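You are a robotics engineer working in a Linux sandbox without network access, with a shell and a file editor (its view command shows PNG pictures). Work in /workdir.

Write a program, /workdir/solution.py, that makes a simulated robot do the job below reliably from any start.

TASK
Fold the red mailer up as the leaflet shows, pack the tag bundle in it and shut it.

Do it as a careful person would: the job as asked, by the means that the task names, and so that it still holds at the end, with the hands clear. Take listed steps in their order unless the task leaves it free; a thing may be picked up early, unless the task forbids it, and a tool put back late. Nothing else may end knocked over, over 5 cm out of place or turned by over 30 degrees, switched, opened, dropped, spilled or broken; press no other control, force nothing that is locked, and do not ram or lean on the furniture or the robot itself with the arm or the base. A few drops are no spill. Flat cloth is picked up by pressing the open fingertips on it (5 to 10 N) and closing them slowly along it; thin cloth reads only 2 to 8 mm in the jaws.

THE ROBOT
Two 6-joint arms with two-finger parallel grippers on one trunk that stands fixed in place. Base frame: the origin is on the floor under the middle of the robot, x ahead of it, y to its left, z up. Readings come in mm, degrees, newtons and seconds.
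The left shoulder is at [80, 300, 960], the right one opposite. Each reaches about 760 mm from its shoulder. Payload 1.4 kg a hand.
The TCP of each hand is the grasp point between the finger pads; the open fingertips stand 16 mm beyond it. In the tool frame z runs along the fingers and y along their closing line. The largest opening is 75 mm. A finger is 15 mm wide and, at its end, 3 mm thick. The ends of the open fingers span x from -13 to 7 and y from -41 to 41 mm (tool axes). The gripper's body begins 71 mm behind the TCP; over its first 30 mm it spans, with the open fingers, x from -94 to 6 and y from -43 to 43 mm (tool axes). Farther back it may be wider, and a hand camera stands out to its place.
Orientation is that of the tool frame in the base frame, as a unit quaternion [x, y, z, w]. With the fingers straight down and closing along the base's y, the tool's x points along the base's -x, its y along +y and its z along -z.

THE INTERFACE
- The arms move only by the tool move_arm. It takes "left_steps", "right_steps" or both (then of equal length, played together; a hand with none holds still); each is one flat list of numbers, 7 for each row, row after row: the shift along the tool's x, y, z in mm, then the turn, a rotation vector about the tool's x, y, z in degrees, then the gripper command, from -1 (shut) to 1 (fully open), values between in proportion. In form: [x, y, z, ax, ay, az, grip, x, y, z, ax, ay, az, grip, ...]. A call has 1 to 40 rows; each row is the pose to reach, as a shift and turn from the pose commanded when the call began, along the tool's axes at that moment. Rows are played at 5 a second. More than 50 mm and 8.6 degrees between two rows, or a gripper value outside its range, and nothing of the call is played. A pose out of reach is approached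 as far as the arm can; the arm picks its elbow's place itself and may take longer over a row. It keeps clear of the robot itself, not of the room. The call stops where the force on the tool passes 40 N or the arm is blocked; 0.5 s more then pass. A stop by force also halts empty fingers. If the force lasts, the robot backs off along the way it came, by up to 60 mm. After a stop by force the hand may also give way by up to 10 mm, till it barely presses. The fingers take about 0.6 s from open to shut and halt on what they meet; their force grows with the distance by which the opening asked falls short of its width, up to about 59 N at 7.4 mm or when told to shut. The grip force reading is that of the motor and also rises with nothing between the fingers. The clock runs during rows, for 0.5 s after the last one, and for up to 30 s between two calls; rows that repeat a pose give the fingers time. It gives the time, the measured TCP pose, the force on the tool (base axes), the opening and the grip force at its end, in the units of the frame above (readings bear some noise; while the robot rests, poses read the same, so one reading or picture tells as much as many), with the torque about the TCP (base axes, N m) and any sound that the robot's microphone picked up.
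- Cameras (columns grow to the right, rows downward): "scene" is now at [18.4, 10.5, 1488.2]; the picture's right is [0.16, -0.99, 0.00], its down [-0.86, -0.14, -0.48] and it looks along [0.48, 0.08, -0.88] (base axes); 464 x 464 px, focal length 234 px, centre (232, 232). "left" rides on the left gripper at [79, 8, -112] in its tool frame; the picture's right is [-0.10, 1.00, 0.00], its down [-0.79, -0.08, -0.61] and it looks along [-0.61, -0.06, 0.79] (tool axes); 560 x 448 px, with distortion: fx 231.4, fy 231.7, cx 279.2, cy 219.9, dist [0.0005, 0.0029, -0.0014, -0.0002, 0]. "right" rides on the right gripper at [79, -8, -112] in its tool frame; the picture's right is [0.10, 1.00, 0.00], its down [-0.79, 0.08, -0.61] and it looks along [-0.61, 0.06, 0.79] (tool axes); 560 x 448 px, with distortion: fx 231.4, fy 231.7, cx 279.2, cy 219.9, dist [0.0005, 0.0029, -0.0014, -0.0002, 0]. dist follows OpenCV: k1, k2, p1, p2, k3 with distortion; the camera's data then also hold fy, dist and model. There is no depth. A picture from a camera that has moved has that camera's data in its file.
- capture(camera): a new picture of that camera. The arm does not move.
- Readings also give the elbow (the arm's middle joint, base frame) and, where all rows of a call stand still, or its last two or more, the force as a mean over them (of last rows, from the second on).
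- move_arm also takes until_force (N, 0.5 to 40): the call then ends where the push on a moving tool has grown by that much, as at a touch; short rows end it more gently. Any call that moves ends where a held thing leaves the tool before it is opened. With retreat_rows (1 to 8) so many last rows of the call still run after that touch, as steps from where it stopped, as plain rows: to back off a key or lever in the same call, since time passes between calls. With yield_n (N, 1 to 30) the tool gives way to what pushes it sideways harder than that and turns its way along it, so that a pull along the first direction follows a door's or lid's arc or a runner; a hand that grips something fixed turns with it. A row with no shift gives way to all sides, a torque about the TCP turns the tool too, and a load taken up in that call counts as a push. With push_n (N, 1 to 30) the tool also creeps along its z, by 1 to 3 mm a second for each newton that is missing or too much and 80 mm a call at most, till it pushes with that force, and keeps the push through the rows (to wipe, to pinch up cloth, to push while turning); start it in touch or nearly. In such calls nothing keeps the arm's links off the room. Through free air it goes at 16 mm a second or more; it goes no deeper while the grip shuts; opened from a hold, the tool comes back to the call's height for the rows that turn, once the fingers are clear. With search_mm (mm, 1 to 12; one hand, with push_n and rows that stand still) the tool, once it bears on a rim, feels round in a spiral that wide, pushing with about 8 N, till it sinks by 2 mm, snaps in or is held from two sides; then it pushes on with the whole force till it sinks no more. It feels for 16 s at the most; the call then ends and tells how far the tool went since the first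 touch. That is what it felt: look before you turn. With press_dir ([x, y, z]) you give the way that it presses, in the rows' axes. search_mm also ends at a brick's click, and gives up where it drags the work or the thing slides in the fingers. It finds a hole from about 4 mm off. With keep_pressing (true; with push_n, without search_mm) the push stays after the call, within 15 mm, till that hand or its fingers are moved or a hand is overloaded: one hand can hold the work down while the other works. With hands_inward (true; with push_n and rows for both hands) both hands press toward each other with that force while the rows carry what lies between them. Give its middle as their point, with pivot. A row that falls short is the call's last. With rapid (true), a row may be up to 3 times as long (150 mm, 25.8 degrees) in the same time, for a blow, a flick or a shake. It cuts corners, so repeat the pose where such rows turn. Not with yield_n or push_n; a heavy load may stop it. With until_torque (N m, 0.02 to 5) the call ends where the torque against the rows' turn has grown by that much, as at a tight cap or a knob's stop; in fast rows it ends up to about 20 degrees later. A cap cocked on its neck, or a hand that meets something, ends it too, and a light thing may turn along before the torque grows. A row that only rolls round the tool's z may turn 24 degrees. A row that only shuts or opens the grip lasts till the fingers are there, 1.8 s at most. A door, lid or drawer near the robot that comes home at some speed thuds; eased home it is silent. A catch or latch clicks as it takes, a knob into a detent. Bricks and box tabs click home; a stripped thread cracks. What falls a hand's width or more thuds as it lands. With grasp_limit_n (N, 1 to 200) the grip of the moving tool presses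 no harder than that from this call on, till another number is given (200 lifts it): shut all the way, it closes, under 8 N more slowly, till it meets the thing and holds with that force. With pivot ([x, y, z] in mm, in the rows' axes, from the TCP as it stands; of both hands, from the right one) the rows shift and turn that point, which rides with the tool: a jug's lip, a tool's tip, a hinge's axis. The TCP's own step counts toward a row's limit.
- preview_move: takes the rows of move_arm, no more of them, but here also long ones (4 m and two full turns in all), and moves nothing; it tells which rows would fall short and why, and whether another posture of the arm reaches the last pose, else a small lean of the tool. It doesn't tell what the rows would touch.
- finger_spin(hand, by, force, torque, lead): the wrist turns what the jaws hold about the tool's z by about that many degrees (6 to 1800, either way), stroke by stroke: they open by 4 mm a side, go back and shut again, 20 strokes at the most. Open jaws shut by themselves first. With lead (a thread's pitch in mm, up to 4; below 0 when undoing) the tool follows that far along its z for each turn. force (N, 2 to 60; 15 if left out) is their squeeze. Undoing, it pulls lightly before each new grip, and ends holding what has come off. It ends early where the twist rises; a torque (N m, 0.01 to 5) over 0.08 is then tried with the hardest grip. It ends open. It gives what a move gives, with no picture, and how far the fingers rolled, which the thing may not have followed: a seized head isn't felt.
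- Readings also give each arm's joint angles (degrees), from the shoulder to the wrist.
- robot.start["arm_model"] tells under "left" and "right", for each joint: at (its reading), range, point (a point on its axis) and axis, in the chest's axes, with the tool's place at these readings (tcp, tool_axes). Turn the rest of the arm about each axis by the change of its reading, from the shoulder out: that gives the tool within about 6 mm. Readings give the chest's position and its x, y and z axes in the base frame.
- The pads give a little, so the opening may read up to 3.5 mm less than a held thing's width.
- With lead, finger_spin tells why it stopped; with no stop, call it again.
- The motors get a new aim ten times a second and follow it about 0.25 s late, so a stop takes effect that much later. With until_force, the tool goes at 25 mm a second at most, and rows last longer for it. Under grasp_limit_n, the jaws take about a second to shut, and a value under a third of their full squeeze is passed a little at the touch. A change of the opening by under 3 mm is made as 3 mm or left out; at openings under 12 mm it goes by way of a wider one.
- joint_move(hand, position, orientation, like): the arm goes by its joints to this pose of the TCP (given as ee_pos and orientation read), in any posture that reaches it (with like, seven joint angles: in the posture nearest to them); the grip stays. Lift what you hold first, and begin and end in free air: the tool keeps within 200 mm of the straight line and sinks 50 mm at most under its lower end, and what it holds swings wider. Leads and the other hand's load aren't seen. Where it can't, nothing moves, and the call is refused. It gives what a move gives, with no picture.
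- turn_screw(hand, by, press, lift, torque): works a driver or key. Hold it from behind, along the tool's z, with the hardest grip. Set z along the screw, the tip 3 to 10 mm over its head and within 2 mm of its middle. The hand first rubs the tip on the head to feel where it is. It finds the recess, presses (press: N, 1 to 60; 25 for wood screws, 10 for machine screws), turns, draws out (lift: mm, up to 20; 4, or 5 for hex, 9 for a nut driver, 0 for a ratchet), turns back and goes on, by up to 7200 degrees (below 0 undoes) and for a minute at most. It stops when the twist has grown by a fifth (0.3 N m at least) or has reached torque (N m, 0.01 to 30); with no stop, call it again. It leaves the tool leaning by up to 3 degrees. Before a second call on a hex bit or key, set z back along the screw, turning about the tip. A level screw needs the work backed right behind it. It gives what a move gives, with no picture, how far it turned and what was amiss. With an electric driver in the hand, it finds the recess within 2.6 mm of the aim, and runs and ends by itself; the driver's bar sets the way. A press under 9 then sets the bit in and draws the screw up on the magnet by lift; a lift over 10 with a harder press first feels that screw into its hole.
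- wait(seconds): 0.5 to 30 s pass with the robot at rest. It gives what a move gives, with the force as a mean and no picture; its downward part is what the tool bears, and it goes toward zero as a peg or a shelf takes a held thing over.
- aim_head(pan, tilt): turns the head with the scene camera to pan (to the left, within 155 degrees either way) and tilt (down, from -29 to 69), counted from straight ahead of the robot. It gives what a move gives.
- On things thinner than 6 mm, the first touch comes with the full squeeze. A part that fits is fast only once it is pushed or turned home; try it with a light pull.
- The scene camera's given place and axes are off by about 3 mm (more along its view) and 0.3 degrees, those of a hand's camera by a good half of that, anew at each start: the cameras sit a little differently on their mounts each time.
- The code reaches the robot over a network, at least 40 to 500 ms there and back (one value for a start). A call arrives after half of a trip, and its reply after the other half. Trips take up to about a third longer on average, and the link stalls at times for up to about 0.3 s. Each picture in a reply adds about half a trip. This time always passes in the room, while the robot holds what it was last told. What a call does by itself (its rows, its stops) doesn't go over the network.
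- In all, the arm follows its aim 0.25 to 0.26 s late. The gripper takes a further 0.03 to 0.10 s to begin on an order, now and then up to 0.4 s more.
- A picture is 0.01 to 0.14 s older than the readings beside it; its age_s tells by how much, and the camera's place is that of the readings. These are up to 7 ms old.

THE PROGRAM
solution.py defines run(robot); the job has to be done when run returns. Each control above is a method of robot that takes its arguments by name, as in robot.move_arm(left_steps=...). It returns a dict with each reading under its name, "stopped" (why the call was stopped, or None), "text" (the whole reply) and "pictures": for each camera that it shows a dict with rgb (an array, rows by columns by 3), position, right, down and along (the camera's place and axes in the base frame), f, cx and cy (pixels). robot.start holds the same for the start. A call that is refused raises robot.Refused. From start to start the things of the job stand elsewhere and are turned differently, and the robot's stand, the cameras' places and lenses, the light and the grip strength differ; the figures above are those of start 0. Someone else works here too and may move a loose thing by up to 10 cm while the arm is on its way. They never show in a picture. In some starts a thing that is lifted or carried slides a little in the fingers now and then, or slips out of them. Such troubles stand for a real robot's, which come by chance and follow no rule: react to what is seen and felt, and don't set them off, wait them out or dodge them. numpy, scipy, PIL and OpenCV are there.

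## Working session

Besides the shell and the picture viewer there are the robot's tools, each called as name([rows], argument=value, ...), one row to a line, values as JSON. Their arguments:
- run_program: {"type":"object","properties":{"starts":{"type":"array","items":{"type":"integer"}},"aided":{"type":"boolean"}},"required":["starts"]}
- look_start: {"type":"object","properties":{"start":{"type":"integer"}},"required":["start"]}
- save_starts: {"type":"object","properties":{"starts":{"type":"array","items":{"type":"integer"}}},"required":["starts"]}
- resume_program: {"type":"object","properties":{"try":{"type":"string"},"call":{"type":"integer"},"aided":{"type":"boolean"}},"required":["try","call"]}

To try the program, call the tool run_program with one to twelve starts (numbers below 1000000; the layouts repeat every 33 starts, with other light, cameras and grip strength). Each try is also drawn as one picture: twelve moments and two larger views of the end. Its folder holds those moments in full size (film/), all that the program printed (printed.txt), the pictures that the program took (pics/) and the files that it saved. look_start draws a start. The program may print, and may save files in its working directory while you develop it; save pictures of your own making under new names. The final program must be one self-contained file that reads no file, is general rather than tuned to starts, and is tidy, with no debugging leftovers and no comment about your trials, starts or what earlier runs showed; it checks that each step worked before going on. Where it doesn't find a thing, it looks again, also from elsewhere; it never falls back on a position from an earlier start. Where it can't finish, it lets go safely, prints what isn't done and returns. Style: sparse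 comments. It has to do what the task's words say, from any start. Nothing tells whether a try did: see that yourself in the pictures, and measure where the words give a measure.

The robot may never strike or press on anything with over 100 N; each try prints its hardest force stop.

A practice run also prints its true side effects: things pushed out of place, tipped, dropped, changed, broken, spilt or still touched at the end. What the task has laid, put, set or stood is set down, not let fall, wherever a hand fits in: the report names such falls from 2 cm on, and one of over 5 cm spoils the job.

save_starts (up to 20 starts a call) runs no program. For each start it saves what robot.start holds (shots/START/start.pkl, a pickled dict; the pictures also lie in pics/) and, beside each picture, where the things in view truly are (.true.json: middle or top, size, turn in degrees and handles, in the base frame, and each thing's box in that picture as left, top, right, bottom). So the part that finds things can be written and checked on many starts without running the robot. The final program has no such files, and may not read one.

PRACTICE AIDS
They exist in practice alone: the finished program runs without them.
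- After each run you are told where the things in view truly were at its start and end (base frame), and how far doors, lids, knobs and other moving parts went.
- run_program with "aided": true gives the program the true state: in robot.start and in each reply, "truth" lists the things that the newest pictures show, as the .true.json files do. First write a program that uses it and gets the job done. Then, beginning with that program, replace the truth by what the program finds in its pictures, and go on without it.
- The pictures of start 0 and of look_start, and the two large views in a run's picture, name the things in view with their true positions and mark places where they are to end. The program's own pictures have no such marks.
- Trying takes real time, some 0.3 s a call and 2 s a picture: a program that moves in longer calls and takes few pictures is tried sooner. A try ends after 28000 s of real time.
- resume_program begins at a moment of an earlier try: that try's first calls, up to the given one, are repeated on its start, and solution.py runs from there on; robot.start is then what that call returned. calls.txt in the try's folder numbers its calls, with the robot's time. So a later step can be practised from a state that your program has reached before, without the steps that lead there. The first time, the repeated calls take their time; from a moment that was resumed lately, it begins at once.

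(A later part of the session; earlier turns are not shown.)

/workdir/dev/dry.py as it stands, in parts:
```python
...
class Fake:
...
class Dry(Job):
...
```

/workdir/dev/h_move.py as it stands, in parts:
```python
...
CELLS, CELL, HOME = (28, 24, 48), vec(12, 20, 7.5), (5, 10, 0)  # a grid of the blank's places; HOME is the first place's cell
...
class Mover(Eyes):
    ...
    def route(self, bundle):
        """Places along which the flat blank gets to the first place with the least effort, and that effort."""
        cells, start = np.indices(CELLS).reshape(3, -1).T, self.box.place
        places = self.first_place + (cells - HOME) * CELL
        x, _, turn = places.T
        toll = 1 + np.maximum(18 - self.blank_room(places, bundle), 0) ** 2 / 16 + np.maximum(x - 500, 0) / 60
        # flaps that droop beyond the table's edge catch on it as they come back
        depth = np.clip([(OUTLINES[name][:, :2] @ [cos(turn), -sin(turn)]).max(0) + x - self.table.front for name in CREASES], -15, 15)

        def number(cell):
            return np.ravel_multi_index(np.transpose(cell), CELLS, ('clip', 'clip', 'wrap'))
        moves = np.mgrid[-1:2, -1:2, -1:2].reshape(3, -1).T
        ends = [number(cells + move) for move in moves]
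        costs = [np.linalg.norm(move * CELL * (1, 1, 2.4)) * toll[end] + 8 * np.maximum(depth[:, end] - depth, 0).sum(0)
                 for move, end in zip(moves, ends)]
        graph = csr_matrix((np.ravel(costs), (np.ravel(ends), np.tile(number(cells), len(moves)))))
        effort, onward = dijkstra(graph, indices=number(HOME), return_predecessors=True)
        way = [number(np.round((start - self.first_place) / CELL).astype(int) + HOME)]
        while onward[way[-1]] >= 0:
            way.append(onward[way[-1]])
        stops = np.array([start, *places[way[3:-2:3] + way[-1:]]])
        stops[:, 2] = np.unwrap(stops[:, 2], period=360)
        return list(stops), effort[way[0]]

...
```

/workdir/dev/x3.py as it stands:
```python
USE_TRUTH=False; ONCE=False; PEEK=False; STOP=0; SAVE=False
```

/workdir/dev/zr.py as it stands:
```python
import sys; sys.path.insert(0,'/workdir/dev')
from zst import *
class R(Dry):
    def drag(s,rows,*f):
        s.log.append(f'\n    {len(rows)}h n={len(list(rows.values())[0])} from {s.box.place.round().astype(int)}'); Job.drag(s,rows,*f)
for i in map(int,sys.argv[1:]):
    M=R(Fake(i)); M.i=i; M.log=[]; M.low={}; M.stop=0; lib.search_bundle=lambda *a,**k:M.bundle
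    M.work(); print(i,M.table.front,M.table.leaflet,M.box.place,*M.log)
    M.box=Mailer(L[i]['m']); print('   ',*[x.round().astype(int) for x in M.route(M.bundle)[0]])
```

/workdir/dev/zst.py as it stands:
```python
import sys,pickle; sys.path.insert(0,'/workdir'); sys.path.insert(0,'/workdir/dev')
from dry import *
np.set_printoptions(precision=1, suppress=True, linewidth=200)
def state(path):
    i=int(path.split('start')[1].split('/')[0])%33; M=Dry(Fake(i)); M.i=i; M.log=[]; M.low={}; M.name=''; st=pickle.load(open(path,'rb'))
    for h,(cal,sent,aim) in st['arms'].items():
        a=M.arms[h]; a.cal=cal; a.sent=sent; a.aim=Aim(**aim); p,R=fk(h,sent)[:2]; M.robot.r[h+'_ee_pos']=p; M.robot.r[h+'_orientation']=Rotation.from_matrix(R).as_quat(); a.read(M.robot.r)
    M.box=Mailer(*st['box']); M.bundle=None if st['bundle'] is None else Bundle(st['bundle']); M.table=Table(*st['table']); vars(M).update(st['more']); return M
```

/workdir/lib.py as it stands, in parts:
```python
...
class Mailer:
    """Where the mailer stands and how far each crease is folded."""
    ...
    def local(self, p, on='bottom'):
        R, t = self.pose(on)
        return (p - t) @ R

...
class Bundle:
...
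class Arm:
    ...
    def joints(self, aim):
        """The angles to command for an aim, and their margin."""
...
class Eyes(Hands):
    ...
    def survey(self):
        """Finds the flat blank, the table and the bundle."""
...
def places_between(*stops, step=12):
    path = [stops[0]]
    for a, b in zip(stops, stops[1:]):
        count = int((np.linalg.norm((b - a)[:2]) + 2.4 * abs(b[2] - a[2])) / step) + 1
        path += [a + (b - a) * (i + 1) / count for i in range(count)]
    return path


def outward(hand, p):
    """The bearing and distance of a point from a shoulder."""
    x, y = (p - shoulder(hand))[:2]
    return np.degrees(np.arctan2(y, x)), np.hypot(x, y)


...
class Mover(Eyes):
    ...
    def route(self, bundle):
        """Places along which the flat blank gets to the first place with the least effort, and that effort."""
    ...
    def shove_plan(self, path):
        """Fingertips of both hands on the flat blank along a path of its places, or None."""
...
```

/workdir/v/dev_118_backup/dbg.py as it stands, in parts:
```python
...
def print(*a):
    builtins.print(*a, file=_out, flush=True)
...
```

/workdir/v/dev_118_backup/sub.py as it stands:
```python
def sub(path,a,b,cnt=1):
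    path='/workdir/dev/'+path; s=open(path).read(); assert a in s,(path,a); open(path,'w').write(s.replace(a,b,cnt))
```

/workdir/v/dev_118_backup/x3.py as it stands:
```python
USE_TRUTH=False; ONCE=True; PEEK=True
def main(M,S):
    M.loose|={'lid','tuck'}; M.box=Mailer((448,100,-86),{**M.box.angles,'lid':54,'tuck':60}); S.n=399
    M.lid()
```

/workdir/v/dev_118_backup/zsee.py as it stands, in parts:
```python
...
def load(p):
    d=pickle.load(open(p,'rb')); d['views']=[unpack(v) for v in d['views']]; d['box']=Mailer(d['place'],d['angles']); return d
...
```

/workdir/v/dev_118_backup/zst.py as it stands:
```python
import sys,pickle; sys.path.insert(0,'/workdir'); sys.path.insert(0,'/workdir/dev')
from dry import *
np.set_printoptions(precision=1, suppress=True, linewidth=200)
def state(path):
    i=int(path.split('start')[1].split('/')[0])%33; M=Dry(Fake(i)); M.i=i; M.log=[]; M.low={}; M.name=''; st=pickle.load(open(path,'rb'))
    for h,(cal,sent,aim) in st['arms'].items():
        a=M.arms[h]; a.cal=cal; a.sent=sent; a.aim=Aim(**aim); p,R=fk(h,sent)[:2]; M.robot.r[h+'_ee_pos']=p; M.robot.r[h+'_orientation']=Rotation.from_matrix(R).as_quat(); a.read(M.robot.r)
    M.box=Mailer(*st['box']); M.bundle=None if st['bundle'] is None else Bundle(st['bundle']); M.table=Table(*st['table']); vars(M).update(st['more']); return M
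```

run_program(starts=[1019,29,17,20,5,23,21,28], aided=true)

```text
start 1019: the program ran to its end; ended at 197 s after 113 calls; force stops 0; side effects: none; picture: runs/121_start1019/film.png
truly, at the start (base frame, mm): red mailer middle [463.0, 235.0, 741.0], turned 177.0 degrees; tag bundle middle [509.0, -85.0, 751.0], turned 156.0 degrees; red mailer inside top [462.0, 231.0, 742.0], turned 177.0 degrees; red mailer right inner wall middle [307.0, 243.0, 741.0], turned to 0.0 degrees (shut 90.0, open 0.0); red mailer right wall top middle [332.0, 242.0, 741.0], turned to -0.0 degrees (shut 90.0, open 0.0); red mailer right outer wall middle [358.0, 241.0, 741.0], turned to -0.0 degrees (shut 90.0, open 0.0); red mailer right back ear middle [361.0, 173.0, 741.0], turned to 0.0 degrees (shut 90.0, open 0.0); red mailer right front ear middle [368.0, 308.0, 741.0], turned to -0.0 degrees (shut 90.0, open 0.0); red mailer right lid wing middle [366.0, 101.0, 741.0], turned to 0.0 degrees (shut 90.0, open 0.0); red mailer back wall middle [459.0, 166.0, 741.0], turned to -0.0 degrees (shut 90.0, open 0.0); red mailer front wall middle [466.0, 304.0, 741.0], turned to 0.0 degrees (shut 90.0, open 0.0); red mailer lid middle [456.0, 98.0, 741.0], turned to -0.0 degrees (shut 90.0, open 0.0); red mailer tuck flap middle [452.0, 32.0, 741.0], turned to -0.0 degrees (shut 90.0, open 0.0); red mailer left outer wall middle [567.0, 230.0, 741.0], turned to -0.0 degrees (shut 90.0, open 0.0); red mailer left back ear middle [557.0, 163.0, 741.0], turned to 0.0 degrees (shut 90.0, open 0.0); red mailer left front ear middle [564.0, 298.0, 741.0], turned to -0.0 degrees (shut 90.0, open 0.0)
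truly, at the end (base frame, mm): red mailer middle [382.0, 117.0, 741.0], turned 0.0 degrees; tag bundle middle [552.0, -102.0, 751.0], turned -90.0 degrees; red mailer inside top [382.0, 121.0, 742.0], turned 0.0 degrees; red mailer tuck flap middle [382.0, 320.0, 741.0], turned to 0.1 degrees (shut 90.0, open 0.0); red mailer left lid wing middle [292.0, 257.0, 741.0], turned to 0.1 degrees (shut 90.0, open 0.0); red mailer lid middle [382.0, 255.0, 741.0], turned to 0.0 degrees (shut 90.0, open 0.0); red mailer left back ear middle [284.0, 185.0, 741.0], turned to 0.1 degrees (shut 90.0, open 0.0); red mailer right lid wing middle [471.0, 257.0, 741.0], turned to 0.1 degrees (shut 90.0, open 0.0); red mailer back wall middle [382.0, 187.0, 741.0], turned to -0.0 degrees (shut 90.0, open 0.0); red mailer left wall top middle [251.0, 117.0, 741.0], turned to 0.2 degrees (shut 90.0, open 0.0); red mailer left inner wall middle [226.0, 117.0, 741.0], turned to -0.0 degrees (shut 90.0, open 0.0); red mailer left outer wall middle [277.0, 117.0, 741.0], turned to 0.0 degrees (shut 90.0, open 0.0)
truly, parts that move: red mailer right inner wall turns from 90 (shut) to 0 (open) degrees: 0 at the start, 0 to 0 on the way, -0 at the end; red mailer right wall top turns from 90 (shut) to 0 (open) degrees: -0 at the start, -0 to 0.3 on the way, 0.3 at the end; red mailer right outer wall turns from 90 (shut) to 0 (open) degrees: -0 at the start, -0 to 0.1 on the way, -0 at the end; red mailer right back ear turns from 90 (shut) to 0 (open) degrees: 0 at the start, 0 to 0.2 on the way, 0.2 at the end; red mailer right front ear turns from 90 (shut) to 0 (open) degrees: -0 at the start, -0 to -0 on the way, 0 at the end; red mailer right lid wing turns from 90 (shut) to 0 (open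) degrees: 0 at the start, 0 to 0.1 on the way, 0.1 at the end; red mailer back wall turns from 90 (shut) to 0 (open) degrees: -0 at the start, -0 to -0 on the way, -0 at the end; red mailer front wall turns from 90 (shut) to 0 (open) degrees: 0 at the start, 0 to 0.1 on the way, 0.1 at the end

start 29: the program ran to its end; ended at 238 s after 117 calls; force stops 0; side effects: none; picture: runs/121_start29/film.png
truly, at the start (base frame, mm): red mailer middle [463.0, 235.0, 741.0], turned 177.0 degrees; tag bundle middle [509.0, -85.0, 751.0], turned 156.0 degrees; red mailer inside top [462.0, 231.0, 742.0], turned 177.0 degrees; red mailer right inner wall middle [307.0, 243.0, 741.0], turned to 0.0 degrees (shut 90.0, open 0.0); red mailer right wall top middle [332.0, 242.0, 741.0], turned to -0.0 degrees (shut 90.0, open 0.0); red mailer right front ear middle [368.0, 308.0, 741.0], turned to -0.0 degrees (shut 90.0, open 0.0); red mailer right outer wall middle [358.0, 241.0, 741.0], turned to -0.0 degrees (shut 90.0, open 0.0); red mailer right back ear middle [361.0, 173.0, 741.0], turned to 0.0 degrees (shut 90.0, open 0.0); red mailer front wall middle [466.0, 304.0, 741.0], turned to 0.0 degrees (shut 90.0, open 0.0); red mailer back wall middle [459.0, 166.0, 741.0], turned to -0.0 degrees (shut 90.0, open 0.0); red mailer right lid wing middle [366.0, 101.0, 741.0], turned to 0.0 degrees (shut 90.0, open 0.0); red mailer lid middle [456.0, 98.0, 741.0], turned to -0.0 degrees (shut 90.0, open 0.0); red mailer left front ear middle [564.0, 298.0, 741.0], turned to -0.0 degrees (shut 90.0, open 0.0); red mailer left outer wall middle [567.0, 230.0, 741.0], turned to -0.0 degrees (shut 90.0, open 0.0); red mailer left back ear middle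 [557.0, 163.0, 741.0], turned to 0.0 degrees (shut 90.0, open 0.0); red mailer left wall top middle [593.0, 229.0, 741.0], turned to -0.0 degrees (shut 90.0, open 0.0)
truly, at the end (base frame, mm): red mailer middle [380.0, 114.0, 741.0], turned 3.0 degrees; tag bundle middle [552.0, -104.0, 751.0], turned 90.0 degrees; red mailer inside top [380.0, 118.0, 742.0], turned 3.0 degrees; red mailer tuck flap middle [370.0, 316.0, 741.0], turned to 0.1 degrees (shut 90.0, open 0.0); red mailer left lid wing middle [284.0, 249.0, 741.0], turned to 0.1 degrees (shut 90.0, open 0.0); red mailer lid middle [373.0, 251.0, 741.0], turned to 0.0 degrees (shut 90.0, open 0.0); red mailer left back ear middle [279.0, 177.0, 741.0], turned to 0.1 degrees (shut 90.0, open 0.0); red mailer right lid wing middle [463.0, 257.0, 741.0], turned to 0.1 degrees (shut 90.0, open 0.0); red mailer back wall middle [376.0, 183.0, 741.0], turned to -0.0 degrees (shut 90.0, open 0.0)
truly, parts that move: red mailer right inner wall turns from 90 (shut) to 0 (open) degrees: 0 at the start, 0 to 0 on the way, -0 at the end; red mailer right wall top turns from 90 (shut) to 0 (open) degrees: -0 at the start, -0 to 0.3 on the way, 0.3 at the end; red mailer right front ear turns from 90 (shut) to 0 (open) degrees: -0 at the start, -0 to -0 on the way, 0 at the end; red mailer right outer wall turns from 90 (shut) to 0 (open) degrees: -0 at the start, -0 to -0 on the way, -0 at the end; red mailer right back ear turns from 90 (shut) to 0 (open) degrees: 0 at the start, 0 to 0.1 on the way, 0.1 at the end; red mailer front wall turns from 90 (shut) to 0 (open) degrees: 0 at the start, 0 to 0 on the way, 0 at the end; red mailer back wall turns from 90 (shut) to 0 (open) degrees: -0 at the start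, -0 to -0 on the way, -0 at the end; red mailer right lid wing turns from 90 (shut) to 0 (open) degrees: 0 at the start, 0 to 0.1 on the way, 0.1 at the end

start 17: the program ran to its end; ended at 237 s after 135 calls; force stops 0; side effects: none; picture: runs/121_start17/film.png
truly, at the start (base frame, mm): red mailer middle [478.0, 256.0, 741.0], turned 179.0 degrees; tag bundle middle [576.0, -62.0, 751.0], turned -14.0 degrees; red mailer inside top [478.0, 252.0, 742.0], turned 179.0 degrees; red mailer right inner wall middle [322.0, 258.0, 741.0], turned to -0.0 degrees (shut 90.0, open 0.0); red mailer right wall top middle [348.0, 258.0, 741.0], turned to -0.0 degrees (shut 90.0, open 0.0); red mailer right outer wall middle [373.0, 257.0, 741.0], turned to -0.0 degrees (shut 90.0, open 0.0); red mailer right front ear middle [381.0, 325.0, 741.0], turned to -0.0 degrees (shut 90.0, open 0.0); red mailer right back ear middle [379.0, 189.0, 741.0], turned to 0.0 degrees (shut 90.0, open 0.0); red mailer front wall middle [479.0, 325.0, 741.0], turned to 0.0 degrees (shut 90.0, open 0.0); red mailer right lid wing middle [386.0, 118.0, 741.0], turned to 0.0 degrees (shut 90.0, open 0.0); red mailer back wall middle [477.0, 186.0, 741.0], turned to -0.0 degrees (shut 90.0, open 0.0); red mailer lid middle [476.0, 118.0, 741.0], turned to -0.0 degrees (shut 90.0, open 0.0); red mailer left front ear middle [577.0, 322.0, 741.0], turned to -0.0 degrees (shut 90.0, open 0.0); red mailer left outer wall middle [582.0, 254.0, 741.0], turned to -0.0 degrees (shut 90.0, open 0.0); red mailer left back ear middle [575.0, 186.0, 741.0], turned to 0.0 degrees (shut 90.0, open 0.0); red mailer tuck flap middle [474.0, 53.0, 741.0], turned to -0.0 degrees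 (shut 90.0, open 0.0)
truly, at the end (base frame, mm): red mailer middle [386.0, 110.0, 741.0], turned 0.0 degrees; tag bundle middle [601.0, -78.0, 751.0], turned 0.0 degrees; red mailer inside top [386.0, 114.0, 742.0], turned 0.0 degrees; red mailer tuck flap middle [388.0, 313.0, 741.0], turned to 0.1 degrees (shut 90.0, open 0.0); red mailer left lid wing middle [298.0, 250.0, 741.0], turned to 0.2 degrees (shut 90.0, open 0.0); red mailer lid middle [388.0, 248.0, 741.0], turned to 0.0 degrees (shut 90.0, open 0.0); red mailer left back ear middle [289.0, 178.0, 741.0], turned to 0.1 degrees (shut 90.0, open 0.0); red mailer right lid wing middle [477.0, 248.0, 741.0], turned to 0.1 degrees (shut 90.0, open 0.0); red mailer back wall middle [387.0, 179.0, 741.0], turned to -0.0 degrees (shut 90.0, open 0.0)
truly, parts that move: red mailer right inner wall turns from 90 (shut) to 0 (open) degrees: -0 at the start, -0 to -0 on the way, -0 at the end; red mailer right wall top turns from 90 (shut) to 0 (open) degrees: -0 at the start, -0 to 0.3 on the way, 0.3 at the end; red mailer right outer wall turns from 90 (shut) to 0 (open) degrees: -0 at the start, -0 to -0 on the way, -0 at the end; red mailer right front ear turns from 90 (shut) to 0 (open) degrees: -0 at the start, -0 to -0 on the way, 0 at the end; red mailer right back ear turns from 90 (shut) to 0 (open) degrees: 0 at the start, 0 to 0.2 on the way, 0.2 at the end; red mailer front wall turns from 90 (shut) to 0 (open) degrees: 0 at the start, 0 to 0.1 on the way, 0.1 at the end; red mailer right lid wing turns from 90 (shut) to 0 (open) degrees: 0 at the start, 0 to 0.1 on the way, 0.1 at the end; red mailer back wall turns from 90 (shut) to 0 (open) degrees: -0 at the start, -0 to -0 on the way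, -0 at the end

start 20: the program ran to its end; ended at 193 s after 103 calls; force stops 0; side effects: none; picture: runs/121_start20/film.png
truly, at the start (base frame, mm): red mailer middle [564.0, 176.0, 741.0], turned 66.0 degrees; tag bundle middle [598.0, -95.0, 751.0], turned 145.0 degrees; red mailer inside top [560.0, 178.0, 742.0], turned 66.0 degrees; red mailer tuck flap middle [379.0, 261.0, 741.0], turned to -0.0 degrees (shut 90.0, open 0.0); red mailer left lid wing middle [400.0, 153.0, 741.0], turned to 0.0 degrees (shut 90.0, open 0.0); red mailer lid middle [438.0, 233.0, 741.0], turned to -0.0 degrees (shut 90.0, open 0.0); red mailer right lid wing middle [474.0, 315.0, 741.0], turned to 0.0 degrees (shut 90.0, open 0.0); red mailer back wall middle [500.0, 205.0, 741.0], turned to -0.0 degrees (shut 90.0, open 0.0); red mailer left back ear middle [461.0, 115.0, 741.0], turned to 0.0 degrees (shut 90.0, open 0.0); red mailer right back ear middle [542.0, 293.0, 741.0], turned to 0.0 degrees (shut 90.0, open 0.0); red mailer left outer wall middle [520.0, 81.0, 741.0], turned to -0.0 degrees (shut 90.0, open 0.0); red mailer left wall top middle [510.0, 58.0, 741.0], turned to 0.0 degrees (shut 90.0, open 0.0); red mailer left inner wall middle [499.0, 35.0, 741.0], turned to 0.0 degrees (shut 90.0, open 0.0); red mailer right outer wall middle [607.0, 272.0, 741.0], turned to -0.0 degrees (shut 90.0, open 0.0); red mailer right wall top middle [617.0, 295.0, 741.0], turned to -0.0 degrees (shut 90.0, open 0.0); red mailer right inner wall middle [628.0, 318.0, 741.0], turned to -0.0 degrees (shut 90.0, open 0.0)
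truly, at the end (base frame, mm): red mailer middle [474.0, 102.0, 741.0], turned -2.0 degrees; tag bundle middle [653.0, -121.0, 751.0], turned -125.0 degrees; red mailer inside top [474.0, 106.0, 742.0], turned -2.0 degrees; red mailer left lid wing middle [390.0, 245.0, 741.0], turned to 0.0 degrees (shut 90.0, open 0.0); red mailer tuck flap middle [481.0, 305.0, 741.0], turned to 0.0 degrees (shut 90.0, open 0.0); red mailer lid middle [479.0, 240.0, 741.0], turned to -0.0 degrees (shut 90.0, open 0.0); red mailer left back ear middle [379.0, 173.0, 741.0], turned to 0.0 degrees (shut 90.0, open 0.0)
truly, parts that move: red mailer tuck flap turns from 90 (shut) to 0 (open) degrees: -0 at the start, -0 to -0 on the way, 0 at the end; red mailer left lid wing turns from 90 (shut) to 0 (open) degrees: 0 at the start, 0 to 0 on the way, 0 at the end; red mailer lid turns from 90 (shut) to 0 (open) degrees: -0 at the start, -0 to -0 on the way, -0 at the end; red mailer right lid wing turns from 90 (shut) to 0 (open) degrees: 0 at the start, 0 to 0.1 on the way, 0.1 at the end; red mailer back wall turns from 90 (shut) to 0 (open) degrees: -0 at the start, -0 to -0 on the way, 0 at the end; red mailer left back ear turns from 90 (shut) to 0 (open) degrees: 0 at the start, 0 to 0 on the way, 0 at the end; red mailer right back ear turns from 90 (shut) to 0 (open) degrees: 0 at the start, 0 to 0 on the way, 0 at the end; red mailer left outer wall turns from 90 (shut) to 0 (open) degrees: -0 at the start, -0 to 0.1 on the way, -0 at the end

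start 5: the program ran to its end; ended at 188 s after 100 calls; force stops 0; side effects: none; picture: runs/121_start5/film.png
truly, at the start (base frame, mm): red mailer middle [536.0, 289.0, 741.0], turned 25.0 degrees; tag bundle middle [541.0, 38.0, 751.0], turned 135.0 degrees; red mailer inside top [534.0, 292.0, 742.0], turned 25.0 degrees; red mailer left lid wing middle [396.0, 377.0, 741.0], turned to 0.0 degrees (shut 90.0, open 0.0); red mailer left back ear middle [419.0, 309.0, 741.0], turned to 0.0 degrees (shut 90.0, open 0.0); red mailer left inner wall middle [395.0, 223.0, 741.0], turned to -0.0 degrees (shut 90.0, open 0.0); red mailer left wall top middle [418.0, 234.0, 741.0], turned to -0.0 degrees (shut 90.0, open 0.0); red mailer left outer wall middle [441.0, 245.0, 741.0], turned to -0.0 degrees (shut 90.0, open 0.0); red mailer lid middle [478.0, 414.0, 741.0], turned to -0.0 degrees (shut 90.0, open 0.0); red mailer tuck flap middle [450.0, 473.0, 741.0], turned to -0.0 degrees (shut 90.0, open 0.0); red mailer back wall middle [506.0, 352.0, 741.0], turned to -0.0 degrees (shut 90.0, open 0.0); red mailer left front ear middle [476.0, 186.0, 741.0], turned to -0.0 degrees (shut 90.0, open 0.0); red mailer right lid wing middle [558.0, 453.0, 741.0], turned to 0.0 degrees (shut 90.0, open 0.0); red mailer front wall middle [565.0, 226.0, 741.0], turned to 0.0 degrees (shut 90.0, open 0.0); red mailer right back ear middle [596.0, 391.0, 741.0], turned to 0.0 degrees (shut 90.0, open 0.0); red mailer right outer wall middle [631.0, 333.0, 741.0], turned to -0.0 degrees (shut 90.0, open 0.0)
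truly, at the end (base frame, mm): red mailer middle [423.0, 114.0, 741.0], turned -1.0 degrees; tag bundle middle [606.0, -79.0, 751.0], turned 123.0 degrees; red mailer inside top [423.0, 118.0, 742.0], turned -1.0 degrees; red mailer tuck flap middle [426.0, 317.0, 741.0], turned to 0.0 degrees (shut 90.0, open 0.0); red mailer left lid wing middle [335.0, 255.0, 741.0], turned to 0.1 degrees (shut 90.0, open 0.0); red mailer lid middle [425.0, 252.0, 741.0], turned to 0.0 degrees (shut 90.0, open 0.0); red mailer left back ear middle [326.0, 184.0, 741.0], turned to 0.1 degrees (shut 90.0, open 0.0); red mailer back wall middle [424.0, 184.0, 741.0], turned to -0.1 degrees (shut 90.0, open 0.0); red mailer right lid wing middle [514.0, 252.0, 741.0], turned to 0.1 degrees (shut 90.0, open 0.0)
truly, parts that move: red mailer left lid wing turns from 90 (shut) to 0 (open) degrees: 0 at the start, 0 to 0.1 on the way, 0.1 at the end; red mailer left back ear turns from 90 (shut) to 0 (open) degrees: 0 at the start, 0 to 0.1 on the way, 0.1 at the end; red mailer left inner wall turns from 90 (shut) to 0 (open) degrees: -0 at the start, -0 to 0.2 on the way, 0.1 at the end; red mailer left wall top turns from 90 (shut) to 0 (open) degrees: -0 at the start, -0 to 0.1 on the way, 0.1 at the end; red mailer left outer wall turns from 90 (shut) to 0 (open) degrees: -0 at the start, -0.3 to 0.2 on the way, -0 at the end; red mailer lid turns from 90 (shut) to 0 (open) degrees: -0 at the start, -0 to -0 on the way, 0 at the end; red mailer tuck flap turns from 90 (shut) to 0 (open) degrees: -0 at the start, -0 to -0 on the way, 0 at the end; red mailer back wall turns from 90 (shut) to 0 (open) degrees: -0 at the start, -0.1 to -0 on the way, -0.1 at the end

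start 23: the program ran to its end; ended at 225 s after 144 calls; force stops 0; side effects: none; picture: runs/121_start23/film.png
truly, at the start (base frame, mm): red mailer middle [500.0, 230.0, 741.0], turned -139.0 degrees; tag bundle middle [678.0, -84.0, 751.0], turned 133.0 degrees; red mailer inside top [502.0, 227.0, 742.0], turned -139.0 degrees; red mailer right front ear middle [381.0, 217.0, 741.0], turned to -0.0 degrees (shut 90.0, open 0.0); red mailer right wall top middle [401.0, 144.0, 741.0], turned to -0.0 degrees (shut 90.0, open 0.0); red mailer right inner wall middle [382.0, 128.0, 741.0], turned to -0.0 degrees (shut 90.0, open 0.0); red mailer right outer wall middle [421.0, 161.0, 741.0], turned to -0.0 degrees (shut 90.0, open 0.0); red mailer front wall middle [454.0, 282.0, 741.0], turned to 0.0 degrees (shut 90.0, open 0.0); red mailer right back ear middle [470.0, 114.0, 741.0], turned to 0.0 degrees (shut 90.0, open 0.0); red mailer back wall middle [545.0, 177.0, 741.0], turned to -0.0 degrees (shut 90.0, open 0.0); red mailer left outer wall middle [579.0, 298.0, 741.0], turned to -0.0 degrees (shut 90.0, open 0.0); red mailer right lid wing middle [523.0, 66.0, 741.0], turned to 0.0 degrees (shut 90.0, open 0.0); red mailer left wall top middle [598.0, 315.0, 741.0], turned to -0.0 degrees (shut 90.0, open 0.0); red mailer lid middle [590.0, 125.0, 741.0], turned to -0.0 degrees (shut 90.0, open 0.0); red mailer left back ear middle [618.0, 243.0, 741.0], turned to 0.0 degrees (shut 90.0, open 0.0); red mailer left inner wall middle [617.0, 331.0, 741.0], turned to 0.0 degrees (shut 90.0, open 0.0)
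truly, at the end (base frame, mm): red mailer middle [421.0, 115.0, 741.0], turned -1.0 degrees; tag bundle middle [612.0, -103.0, 751.0], turned 136.0 degrees; red mailer inside top [421.0, 119.0, 742.0], turned -1.0 degrees; red mailer tuck flap middle [425.0, 318.0, 741.0], turned to 0.1 degrees (shut 90.0, open 0.0); red mailer left lid wing middle [334.0, 256.0, 741.0], turned to 0.1 degrees (shut 90.0, open 0.0); red mailer lid middle [424.0, 253.0, 741.0], turned to 0.0 degrees (shut 90.0, open 0.0); red mailer left back ear middle [324.0, 185.0, 741.0], turned to 0.1 degrees (shut 90.0, open 0.0); red mailer back wall middle [422.0, 185.0, 741.0], turned to -0.0 degrees (shut 90.0, open 0.0); red mailer right lid wing middle [513.0, 253.0, 741.0], turned to 0.1 degrees (shut 90.0, open 0.0)
truly, parts that move: red mailer right front ear turns from 90 (shut) to 0 (open) degrees: -0 at the start, -0 to -0 on the way, 0 at the end; red mailer right wall top turns from 90 (shut) to 0 (open) degrees: -0 at the start, -0 to 0.3 on the way, 0.3 at the end; red mailer right inner wall turns from 90 (shut) to 0 (open) degrees: -0 at the start, -0 to -0 on the way, -0 at the end; red mailer right outer wall turns from 90 (shut) to 0 (open) degrees: -0 at the start, -0 to -0 on the way, -0 at the end; red mailer front wall turns from 90 (shut) to 0 (open) degrees: 0 at the start, 0 to 0.1 on the way, 0 at the end; red mailer right back ear turns from 90 (shut) to 0 (open) degrees: 0 at the start, 0 to 0.1 on the way, 0.1 at the end; red mailer back wall turns from 90 (shut) to 0 (open) degrees: -0 at the start, -0.1 to -0 on the way, -0 at the end; red mailer left outer wall turns from 90 (shut) to 0 (open) degrees: -0 at the start, -0.1 to -0 on the way, -0.1 at the end

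start 21: the program ran to its end; ended at 227 s after 115 calls; force stops 0; side effects: none; picture: runs/121_start21/film.png
truly, at the start (base frame, mm): red mailer middle [466.0, 245.0, 741.0], turned -125.0 degrees; tag bundle middle [604.0, -105.0, 751.0], turned -56.0 degrees; red mailer inside top [469.0, 243.0, 742.0], turned -125.0 degrees; red mailer front wall middle [409.0, 284.0, 741.0], turned to 0.0 degrees (shut 90.0, open 0.0); red mailer right front ear middle [354.0, 203.0, 741.0], turned to -0.0 degrees (shut 90.0, open 0.0); red mailer left front ear middle [465.0, 364.0, 741.0], turned to -0.0 degrees (shut 90.0, open 0.0); red mailer right outer wall middle [406.0, 159.0, 741.0], turned to -0.0 degrees (shut 90.0, open 0.0); red mailer right wall top middle [392.0, 138.0, 741.0], turned to -0.0 degrees (shut 90.0, open 0.0); red mailer left outer wall middle [525.0, 331.0, 741.0], turned to -0.0 degrees (shut 90.0, open 0.0); red mailer right inner wall middle [377.0, 117.0, 741.0], turned to 0.0 degrees (shut 90.0, open 0.0); red mailer left wall top middle [539.0, 352.0, 741.0], turned to -0.0 degrees (shut 90.0, open 0.0); red mailer back wall middle [523.0, 205.0, 741.0], turned to -0.0 degrees (shut 90.0, open 0.0); red mailer left inner wall middle [554.0, 373.0, 741.0], turned to 0.0 degrees (shut 90.0, open 0.0); red mailer right back ear middle [466.0, 126.0, 741.0], turned to 0.0 degrees (shut 90.0, open 0.0); red mailer left back ear middle [577.0, 287.0, 741.0], turned to 0.0 degrees (shut 90.0, open 0.0); red mailer lid middle [579.0, 167.0, 741.0], turned to -0.0 degrees (shut 90.0, open 0.0)
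truly, at the end (base frame, mm): red mailer middle [380.0, 112.0, 741.0], turned -4.0 degrees; tag bundle middle [604.0, -105.0, 751.0], turned -56.0 degrees; red mailer inside top [380.0, 116.0, 742.0], turned -4.0 degrees; red mailer tuck flap middle [394.0, 314.0, 741.0], turned to 0.1 degrees (shut 90.0, open 0.0); red mailer left lid wing middle [301.0, 257.0, 741.0], turned to 0.1 degrees (shut 90.0, open 0.0); red mailer lid middle [390.0, 249.0, 741.0], turned to 0.0 degrees (shut 90.0, open 0.0); red mailer left back ear middle [287.0, 186.0, 741.0], turned to 0.1 degrees (shut 90.0, open 0.0); red mailer back wall middle [385.0, 181.0, 741.0], turned to -0.0 degrees (shut 90.0, open 0.0); red mailer right lid wing middle [479.0, 244.0, 741.0], turned to 0.1 degrees (shut 90.0, open 0.0); red mailer left inner wall middle [225.0, 122.0, 741.0], turned to -0.0 degrees (shut 90.0, open 0.0); red mailer left wall top middle [250.0, 121.0, 741.0], turned to 0.2 degrees (shut 90.0, open 0.0); red mailer left outer wall middle [276.0, 119.0, 741.0], turned to -0.1 degrees (shut 90.0, open 0.0)
truly, parts that move: red mailer front wall turns from 90 (shut) to 0 (open) degrees: 0 at the start, 0 to 0.1 on the way, 0.1 at the end; red mailer right front ear turns from 90 (shut) to 0 (open) degrees: -0 at the start, -0 to -0 on the way, 0 at the end; red mailer left front ear turns from 90 (shut) to 0 (open) degrees: -0 at the start, -0 to -0 on the way, 0 at the end; red mailer right outer wall turns from 90 (shut) to 0 (open) degrees: -0 at the start, -0.1 to -0 on the way, -0 at the end; red mailer right wall top turns from 90 (shut) to 0 (open) degrees: -0 at the start, -0.2 to 0.4 on the way, 0.1 at the end; red mailer left outer wall turns from 90 (shut) to 0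 (open) degrees: -0 at the start, -0.1 to 0.1 on the way, -0.1 at the end; red mailer right inner wall turns from 90 (shut) to 0 (open) degrees: 0 at the start, 0 to 0.2 on the way, 0.1 at the end; red mailer left wall top turns from 90 (shut) to 0 (open) degrees: -0 at the start, -0 to 0.3 on the way, 0.2 at the end

start 28: the program ran to its end; ended at 360 s after 181 calls; force stops 2, the hardest at 50 N; side effects: none; picture: runs/121_start28/film.png
truly, at the start (base frame, mm): red mailer middle [471.0, 118.0, 741.0], turned -132.0 degrees; tag bundle middle [630.0, -123.0, 751.0], turned -115.0 degrees; red mailer inside top [474.0, 116.0, 742.0], turned -132.0 degrees; red mailer front wall middle [419.0, 165.0, 741.0], turned to 0.0 degrees (shut 90.0, open 0.0); red mailer right front ear middle [355.0, 91.0, 741.0], turned to -0.0 degrees (shut 90.0, open 0.0); red mailer left front ear middle [486.0, 237.0, 741.0], turned to -0.0 degrees (shut 90.0, open 0.0); red mailer right inner wall middle [367.0, 3.0, 741.0], turned to 0.0 degrees (shut 90.0, open 0.0); red mailer right outer wall middle [401.0, 41.0, 741.0], turned to -0.0 degrees (shut 90.0, open 0.0); red mailer right wall top middle [383.0, 22.0, 741.0], turned to -0.0 degrees (shut 90.0, open 0.0); red mailer left outer wall middle [540.0, 196.0, 741.0], turned to -0.0 degrees (shut 90.0, open 0.0); red mailer right back ear middle [456.0, 0.0, 741.0], turned to 0.0 degrees (shut 90.0, open 0.0); red mailer left wall top middle [558.0, 215.0, 741.0], turned to -0.0 degrees (shut 90.0, open 0.0); red mailer back wall middle [522.0, 72.0, 741.0], turned to -0.0 degrees (shut 90.0, open 0.0); red mailer left inner wall middle [575.0, 234.0, 741.0], turned to 0.0 degrees (shut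 90.0, open 0.0); red mailer right lid wing middle [514.0, -41.0, 741.0], turned to 0.0 degrees (shut 90.0, open 0.0); red mailer left back ear middle [586.0, 146.0, 741.0], turned to 0.0 degrees (shut 90.0, open 0.0)
truly, at the end (base frame, mm): red mailer middle [377.0, 110.0, 741.0], turned -4.0 degrees; tag bundle middle [630.0, -123.0, 751.0], turned -115.0 degrees; red mailer inside top [377.0, 114.0, 742.0], turned -4.0 degrees; red mailer tuck flap middle [390.0, 312.0, 741.0], turned to 0.1 degrees (shut 90.0, open 0.0); red mailer left lid wing middle [297.0, 255.0, 741.0], turned to 0.1 degrees (shut 90.0, open 0.0); red mailer lid middle [386.0, 247.0, 741.0], turned to 0.0 degrees (shut 90.0, open 0.0); red mailer left back ear middle [284.0, 184.0, 741.0], turned to 0.1 degrees (shut 90.0, open 0.0); red mailer right lid wing middle [475.0, 243.0, 741.0], turned to 0.1 degrees (shut 90.0, open 0.0); red mailer back wall middle [382.0, 179.0, 741.0], turned to -0.0 degrees (shut 90.0, open 0.0)
truly, parts that move: red mailer front wall turns from 90 (shut) to 0 (open) degrees: 0 at the start, 0 to 0.1 on the way, 0 at the end; red mailer right front ear turns from 90 (shut) to 0 (open) degrees: -0 at the start, -0 to -0 on the way, 0 at the end; red mailer left front ear turns from 90 (shut) to 0 (open) degrees: -0 at the start, -0 to -0 on the way, 0 at the end; red mailer right inner wall turns from 90 (shut) to 0 (open) degrees: 0 at the start, 0 to 0.1 on the way, 0.1 at the end; red mailer right outer wall turns from 90 (shut) to 0 (open) degrees: -0 at the start, -0 to -0 on the way, -0 at the end; red mailer right wall top turns from 90 (shut) to 0 (open) degrees: -0 at the start, -0.2 to 0.3 on the way, 0.2 at the end; red mailer left outer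 wall turns from 90 (shut) to 0 (open) degrees: -0 at the start, -0.1 to -0 on the way, -0.1 at the end; red mailer right back ear turns from 90 (shut) to 0 (open) degrees: 0 at the start, 0 to 0.1 on the way, 0.1 at the end
```

```bash
cd /workdir; cat > shoves.py <<'E'
import sys,glob,re
for d in sorted(glob.glob(f'runs/{sys.argv[1]}_start*')):
    out=[];last=None
    for l in open(d+'/out.txt'):
        m=re.match(r' (\d+) bring_blank \w+ \[(.*?)\]',l)
        if m:
            p=[int(float(x)) for x in m.group(2).split()]
            if last is None or max(abs(a-b) for a,b in zip(p,last))>2 or n%2: out.append(f'{m.group(1)}:{p[0]},{p[1]},{p[2]}')
            n=1 if last is None else n+1; last=p
        elif l.startswith(('Trouble','   !')): out.append(l.strip()[:110])
    print(d.split('/')[1],' '.join(out))
E
python3 shoves.py 121; cat v/m1.txt | wc -l
```

```text
121_start1019 36:460,233,-183 42:403,190,-158 53:379,130,-124 64:373,115,-68 75:367,128,-21 86:380,115,0
121_start17 36:472,260,-181 42:434,236,-148 53:428,214,-97 64:416,189,-47 75:401,168,-26 86:384,149,-15 97:374,126,-4 108:380,114,-1
121_start20 36:564,180,65 42:536,180,46 53:503,144,25 64:494,128,16 76:474,107,-2
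121_start21 25:464,250,-124 31:405,174,-103 42:380,147,-79 53:362,137,-46 65:380,121,-28 77:380,121,-15 88:378,117,-4
121_start23 34:502,228,-139 40:478,218,-91 51:482,211,-62 62:457,167,-34 73:440,155,-23 84:433,149,-17 95:426,139,-11 106:420,126,-5 117:423,114,-1
121_start28 25:472,119,-132 31:406,111,-102 43:382,136,-73 ! 51 ['stopped in row 15 (right hand): the force on the tool passed its limit at 47 N (the readings are from a Trouble: the arm stopped: stopped in row 15 (right hand): the force on the tool passed its limit at 47 N (the  82:383,128,-68 ! 84 ['stopped in row 15 (right hand): the force on the tool passed its limit at 50 N (the readings are from a Trouble: the arm stopped: stopped in row 15 (right hand): the force on the tool passed its limit at 50 N (the  115:383,124,-64 121:374,126,-36 132:371,122,-20 143:372,117,-14 154:376,111,-4
121_start29 40:465,234,177 46:413,186,203 57:382,127,238 68:372,114,295 79:369,127,344 90:382,113,363
121_start5 34:541,285,25 40:533,270,23 50:498,193,20 62:466,136,3 73:428,111,-1
103
```

```bash
cd /workdir && python3 shoves.py 106 | cut -c1-200; grep "^   !" runs/121_start28/out.txt | cut -c1-420; ls runs/121_start28/pics | grep scene | tr '\n' ' ' | cut -c1-400; cat > /tmp/g.py <<'E'
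import sys; sys.path.insert(0,'/workdir/dev')
from zst import *
def plan(i,pl,b):
    M=Dry(Fake(i)); M.i=i; M.log=[]; M.low={}; M.stop=0; M.name=''; M.survey(); M.bundle=Bundle(b); M.box=Mailer(pl); self=M
    *stops,end=M.route(M.bundle)[0]; past=end-stops[-1]
    path = places_between(*stops, end + np.clip(past / 2, (-4, -4, -8), (4, 4, 8)))
    plans = (self.shove_plan(path[:count]) for count in dict.fromkeys(min(n, len(path)) for n in (16, 12, 9, 6, 3)))
    rows = next(filter(None, plans), None); n=len(rows['left'])
    print(i,pl,'->',path[n-1].round(),n,*[f"{h} {M.box.local(r[0].p)[:2].round()} far {outward(h,r[0].p)[1]:.0f}->{outward(h,r[-1].p)[1]:.0f} tilt {np.degrees(np.arccos(-r[0].R[2,2])):.0f} m {min(M.arms[h].joints(a)[1] for a in r):.0f};" for h,r in rows.items()])
for pl in [(406,111,-102),(382,136,-73),(383,128,-68),(383,124,-64),(374,126,-36),(371,122,-20),(372,117,-14)]: plan(28,pl,(630,-123,-115))
for pl in [(478,218,-91),(482,211,-62),(457,167,-34),(440,155,-23),(433,149,-17),(426,139,-11)]: plan(23,pl,(612,-103,136))
E
python3 /tmp/g.py
```

```text
106_start0 47:353,194,-73 53:360,163,-40 65:371,101,-4 ! 254 ['heard: click'] ! 279 ['heard: click'] ! 304 ['stopped in row 6 (right hand): the held thing left the tool; the commanded pose is now the 
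106_start19 45:457,192,-116 51:416,160,-66 62:384,146,-31 73:370,124,-4 ! 260 ['heard: click'] ! 285 ['heard: click']
106_start22 42:493,204,-86 48:458,178,-52 59:419,152,-22 70:406,129,-4 81:422,109,2 ! 314 ['heard: click'] ! 339 ['heard: click']
106_start23 35:501,228,-139 41:469,195,-95 52:445,175,-61 63:424,151,-28 74:416,128,-5 85:424,112,1 ! 270 ['heard: click'] ! 295 ['heard: click']
106_start24 36:333,23,-56 42:364,87,-23 53:379,101,-6 Trouble: the front wall doesn't lift Trouble: the front and back walls don't come upright ! 335 ['heard: click'] ! 360 ['heard: click']
106_start27 36:357,238,-46 42:370,173,-20 53:377,108,-2 ! 254 ['heard: click'] ! 279 ['heard: click']
106_start28 25:472,119,-132 31:414,115,-93 42:387,130,-53 53:365,121,-15 64:371,110,-6 ! 249 ['heard: click'] ! 274 ['heard: click']
106_start29 36:465,234,177 42:477,222,126 53:495,222,79 64:446,170,42 75:392,119,8 86:383,102,0 ! 285 ['heard: click'] ! 310 ['heard: click']
106_start30 36:493,152,-84 42:468,145,-46 53:453,118,-26 64:460,112,-13 75:470,109,-2 ! 293 ['heard: click'] ! 318 ['heard: click']
106_start31 36:425,93,-78 42:389,103,-29 53:369,126,-2 64:389,104,2 ! 256 ['heard: click'] ! 288 ['heard: click']
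106_start32 36:453,117,7 42:384,108,1 ! 226 ['heard: click'] ! 251 ['heard: click']
106_start5 34:538,285,25 40:533,269,21 50:444,130,15 62:413,111,5 ! 260 ['heard: click'] ! 285 ['heard: click']
   ! 51 ['stopped in row 15 (right hand): the force on the tool passed its limit at 47 N (the readings are from after the stop); the commanded pose is now the measured one']
   ! 84 ['stopped in row 15 (right hand): the force on the tool passed its limit at 50 N (the readings are from after the stop); the commanded pose is now the measured one']
000_scene.json 000_scene.png 003_scene.json 003_scene.png 004_scene.json 004_scene.png 024_scene.json 024_scene.png 025_scene.json 025_scene.png 029_scene.json 029_scene.png 036_scene.json 036_scene.png 044_scene.json 044_scene.png 051_scene.json 051_scene.png 059_scene.json 059_scene.png 075_scene.json 075_scene.png 076_scene.json 076_scene.png 094_scene.json 094_scene.png 095_scene.json 095_scen
28 (406, 111, -102) -> [380. 110. -46.] 16 left [  0. 138.] far 528->431 tilt 24 m 31; right [104.   0.] far 448->515 tilt 21 m 30;
28 (382, 136, -73) -> [380. 110. -16.] 16 left [0. 0.] far 361->372 tilt 12 m 64; right [155.   0.] far 467->596 tilt 43 m 35;
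28 (383, 128, -68) -> [380. 110.  -9.] 16 left [0. 0.] far 366->372 tilt 12 m 64; right [155.   0.] far 475->610 tilt 44 m 30;
28 (383, 124, -64) -> [380. 110. -18.] 12 left [0. 0.] far 368->372 tilt 12 m 64; right [155.  -0.] far 484->591 tilt 42 m 35;
28 (374, 126, -36) -> [379. 113. -18.] 6 left [ -0. 138.] far 400->367 tilt 12 m 60; right [104.  -0.] far 540->564 tilt 35 m 34;
28 (371, 122, -20) -> [379. 112.  -2.] 6 left [ -0. 138.] far 361->329 tilt 12 m 55; right [104.  -0.] far 562->587 tilt 41 m 35;
28 (372, 117, -14) -> [384. 106.   7.] 7 left [ -0. 138.] far 349->312 tilt 12 m 51; right [104.   0.] far 569->599 tilt 44 m 35;
23 (478, 218, -91) -> [482. 210. -58.] 9 left [-104.   -0.] far 420->367 tilt 12 m 57; right [104.   0.] far 587->636 tilt 44 m 17;
23 (482, 211, -62) -> [449. 155. -17.] 16 left [ -0. 138.] far 544->429 tilt 29 m 33; right [  0. -66.] far 602->539 tilt 44 m 34;
23 (457, 167, -34) -> [422. 110. -10.] 12 left [ -0. 138.] far 475->390 tilt 12 m 30; right [104.   0.] far 633->607 tilt 44 m 18;
23 (440, 155, -23) -> [430. 133.  -9.] 6 left [ -0. 138.] far 434->392 tilt 12 m 50; right [104.  -0.] far 631->630 tilt 44 m 19;
23 (433, 149, -17) -> [424. 125.  -3.] 6 left [  0. 138.] far 414->374 tilt 12 m 58; right [104.  -0.] far 631->629 tilt 44 m 19;
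23 (426, 139, -11) -> [419. 106.   6.] 8 left [155.   0.] far 552->544 tilt 31 m 33; right [  0. -66.] far 515->500 tilt 21 m 30;
```

```bash
cd /workdir && grep -c OK v/m1.txt; grep -v " OK" v/m1.txt | grep -v "^      " | cut -c1-260; grep "Trouble" v/m1.txt | cut -c1-200; grep "^      " v/m1.txt | awk '{v=$NF; $NF=""; k=$0; n[k]++; if(!(k in m)||v<m[k])m[k]=v} END{for(k in n)print n[k],k,m[k]}' | sort -rn; grep -o "slant [0-9]* [0-9-]*" v/m1.txt | awk '{n[$2]++; if(!($2 in m)||$3<m[$2])m[$2]=$3} END{for(k in n)print k,n[k],m[k]}'
```

```text
63
119 20 xe=417 w54 [564 176  66] c . . . . R29@616 Trouble: no room for the hands Error: Trouble('no room for the hands') FAIL back wall Trouble('no room for the hands') choose<upright<drag_by_lid<back_wall<attempt<attempt[ 57.9 508.3 251.6 465.4 194.2 204.2  7
129 30 xe=419 w60 [498 155 -83] z19 . . . R40@612 Trouble: the right arm doesn't reach Error: Trouble("the right arm doesn't re FAIL right ears Trouble("the right arm doesn't reach") play<play<travel<ears<attempt<attempt[ -2.2 178.6  96.7 106.9 346.1 242.5  41
152 20 xe=417 w54 [564 176  66] c . . . . R29@616 Trouble: no room for the hands Error: Trouble('no room for the hands') FAIL back wall Trouble('no room for the hands') choose<upright<drag_by_lid<back_wall<attempt<attempt[ 57.7 509.1 249.8 408.9 194.2 205.4  7
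119 20 xe=417 w54 [564 176  66] c . . . . R29@616 Trouble: no room for the hands Error: Trouble('no room for the hands') FAIL back wall Trouble('no room for the hands') choose<upright<drag_by_lid<back
129 30 xe=419 w60 [498 155 -83] z19 . . . R40@612 Trouble: the right arm doesn't reach Error: Trouble("the right arm doesn't re FAIL right ears Trouble("the right arm doesn't reach") play<play<travel<
152 20 xe=417 w54 [564 176  66] c . . . . R29@616 Trouble: no room for the hands Error: Trouble('no room for the hands') FAIL back wall Trouble('no room for the hands') choose<upright<drag_by_lid<back
11 back wall back_wall l links  -10
8 front wal front_wall l bodyH  1
4 front wal front_wall l h1  -3
3 packing t pack r margin  3
2 shutting fold_tuck l margin  1
2 front wal front_wall r h2  1
2 front wal front_wall l h2  -1
1 right ear ears r margin  -2
1 front wal hold r bodyH  4
1 front wal front_wall r links  3
1 front wal front_wall r bodyH  4
1 finding t drag r margin  2
28 121 13
31 2 14
34 1 18
37 2 17
```

```bash
cd /workdir && cat > /tmp/e.py <<'E'
import sys; sys.path.insert(0,'/workdir/dev')
from sub import sub
sub('h_move.py','''        costs = [np.linalg.norm(move * CELL * (1, 1, 2.4)) * toll[end] + 8 * np.maximum(depth[:, end] - depth, 0).sum(0)
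                 for move, end in zip(moves, ends)]
''','''        costs = [np.linalg.norm(move * CELL * (1, 1, 2.4)) * toll[end] + abs(move[2]) * np.maximum(self.table.front + 110 - x, 0) / 2
                 + 8 * np.maximum(depth[:, end] - depth, 0).sum(0) for move, end in zip(moves, ends)]
''')
sub('h_move.py','# flaps that droop beyond the table\'s edge catch on it as they come back','# flaps that droop beyond the table\'s edge catch on it as they come back, so turning near it costs more too')
E
python3 /tmp/e.py; ./mk.sh dev/x3.py; python3 dev/zr.py 28 23 21 30 20 29 | tr -s ' ' | tr '\n' ' ' | sed 's/ 2h / /g; s/from //g'; echo; python3 - <<'E'
import pickle,numpy as np
np.set_printoptions(precision=1, suppress=True, linewidth=200)
c=pickle.load(open('/workdir/dev/cals.pk','rb'))
for k in (27,951,20,30): print(k,c[k][0][:11],c[k][1][:11])
E
grep -B1 "back_wall l links" v/m1.txt | grep -v "^--" | cut -c1-44 | tr -s ' ' | tr '\n' ' '
```

```text
28 320.39342514661047 [694.4 -54.2] [381.8 110. 5. ] v3 v3   n=16 [ 471 118 -132]   n=16 [440 110 -80]   n=9 [428 110 -15] v5 v5 R59@597  [ 471 118 -132] [ 440 110 -120] [440 110 -98] [440 110 -75] [440 110 -52] [440 110 -30] [416 110 -8] [380 110 0] 23 369.55105446839286 [747.6 -4.1] [417.6 106. 1.9] v3 v3   1h n=13 [ 500 230 -139]   n=16 [ 500 230 -139]   n=16 [ 482 156 -104]   n=12 [482 150 -38]   n=6 [455 120 -4] v5 v5 R16@578  [ 500 230 -139] [ 482 170 -120] [482 150 -98] [482 150 -75] [482 150 -52] [482 150 -30] [470 130 -8] [422 110 0] 21 319.34077626830396 [685.3 -16.7] [376. 106. 1.3] v3 v3   n=16 [ 466 245 -125]   n=16 [440 187 -87]   n=12 [440 170 -27]   n=5 [399 120 -3] v5 v5 R25@578  [ 466 245 -125] [ 440 210 -112] [440 190 -90] [440 170 -68] [440 170 -45] [440 170 -22] [404 110 0] [380 110 0] 30 419.3965661083336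 [789.4 -93.4] [467.4 106. 4.1] v3 v3   1h n=13 [498 155 -83]   n=16 [498 155 -83]   n=9 [523 150 -30]   n=7 [491 125 -8] v5 v5 R40@612  [498 155 -83] [531 150 -68] [531 150 -45] [519 150 -22] [471 110 0] 20 417.253363471821 [ 807.3 -108.2] [465.3 106. -6.4] v3 v3 carry[ 652.3 -130. 0. ]   n=12 [564 176 66]   n=9 [523 170 34]   n=9 [494 138 13] v5 v5 R29@616  [564 176 66] [541 170 45] [505 170 22] [469 110 0] 29 271.55680635125475 [ 631.6 -139.6] [382. 112. 356.] v3 v3 carry[ 556.6 -105. 90. ]   n=16 [463 235 177]   n=16 [392 170 210]   n=16 [380 150 268]   n=12 [392 130 328]   n=5 [376 106 368] v5 v5 R16@533  [463 235 177] [428 210 188] [392 170 210] [392 170 232] [380 150 255] [380 150 278] [392 130 300] [392 130 322] [392 130 345] [380 110 360] 
27 [-0.9  0.1  0.5 -1.2 -2.7  2.8 -6.   4.6  1.   0.1 -0.7] [-0.9  0.7  0.   2.9 -3.   3.6 11.1 -6.6 -1.2 -0.3 -1. ]
951 [-0.8  0.1  0.3 -1.2 -2.7  3.  -4.6  4.6  1.6  0.1 -0.7] [-0.8  0.7  0.   3.  -3.   3.7 12.3 -6.6 -1.3 -0.2 -1. ]
20 [ 0.4  0.4 -0.1 -0.8  0.6 -3.8 -0.1  1.7  2.5 -0.  -0.5] [ 0.1  0.9 -1.1  4.1 -0.5 -0.6 16.3  0.3 -1.6  0.1 -0.5]
30 [ 0.   0.7 -0.4  1.5  0.4  0.7 -1.1 -3.  -1.  -0.1 -0.9] [ 1.1  0.9 -0.5  3.1  3.3 -1.   3.6 -2.5 -1.1  0.  -0.9]
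102 3 xe=269 w105 [401 114 -94] c . . . R28@  back wall back_wall l links 3 103 4 xe=220 w146 [420 75 64] c . . . R36@  back wall back_wall l links 4 105 6 xe=270 w112 [513 269 49] c . . . R16@  back wall back_wall l links 0 111 12 xe=270 w118 [ 384 73 -112] c . . .   back wall back_wall l links 3 122 23 xe=370 w62 [ 500 230 -139] z19 . . .  back wall back_wall l links 3 123 24 xe=221 w148 [335 23 -57] c . . R27@5  back wall back_wall l links -8 131 32 xe=269 w179 [454 115 7] c . R28@558  back wall back_wall l links -10  finding t drag r margin 2  back wall back_wall l links 4 158 26 xe=322 w60 [477 16 71] . . . R32@57  back wall back_wall l links 2 160 28 xe=320 w68 [ 471 118 -132] . . . . R  back wall back_wall l links 4 161 29 xe=272 w103 [463 235 177] c . . . . .  back wall back_wall l links 1 
```

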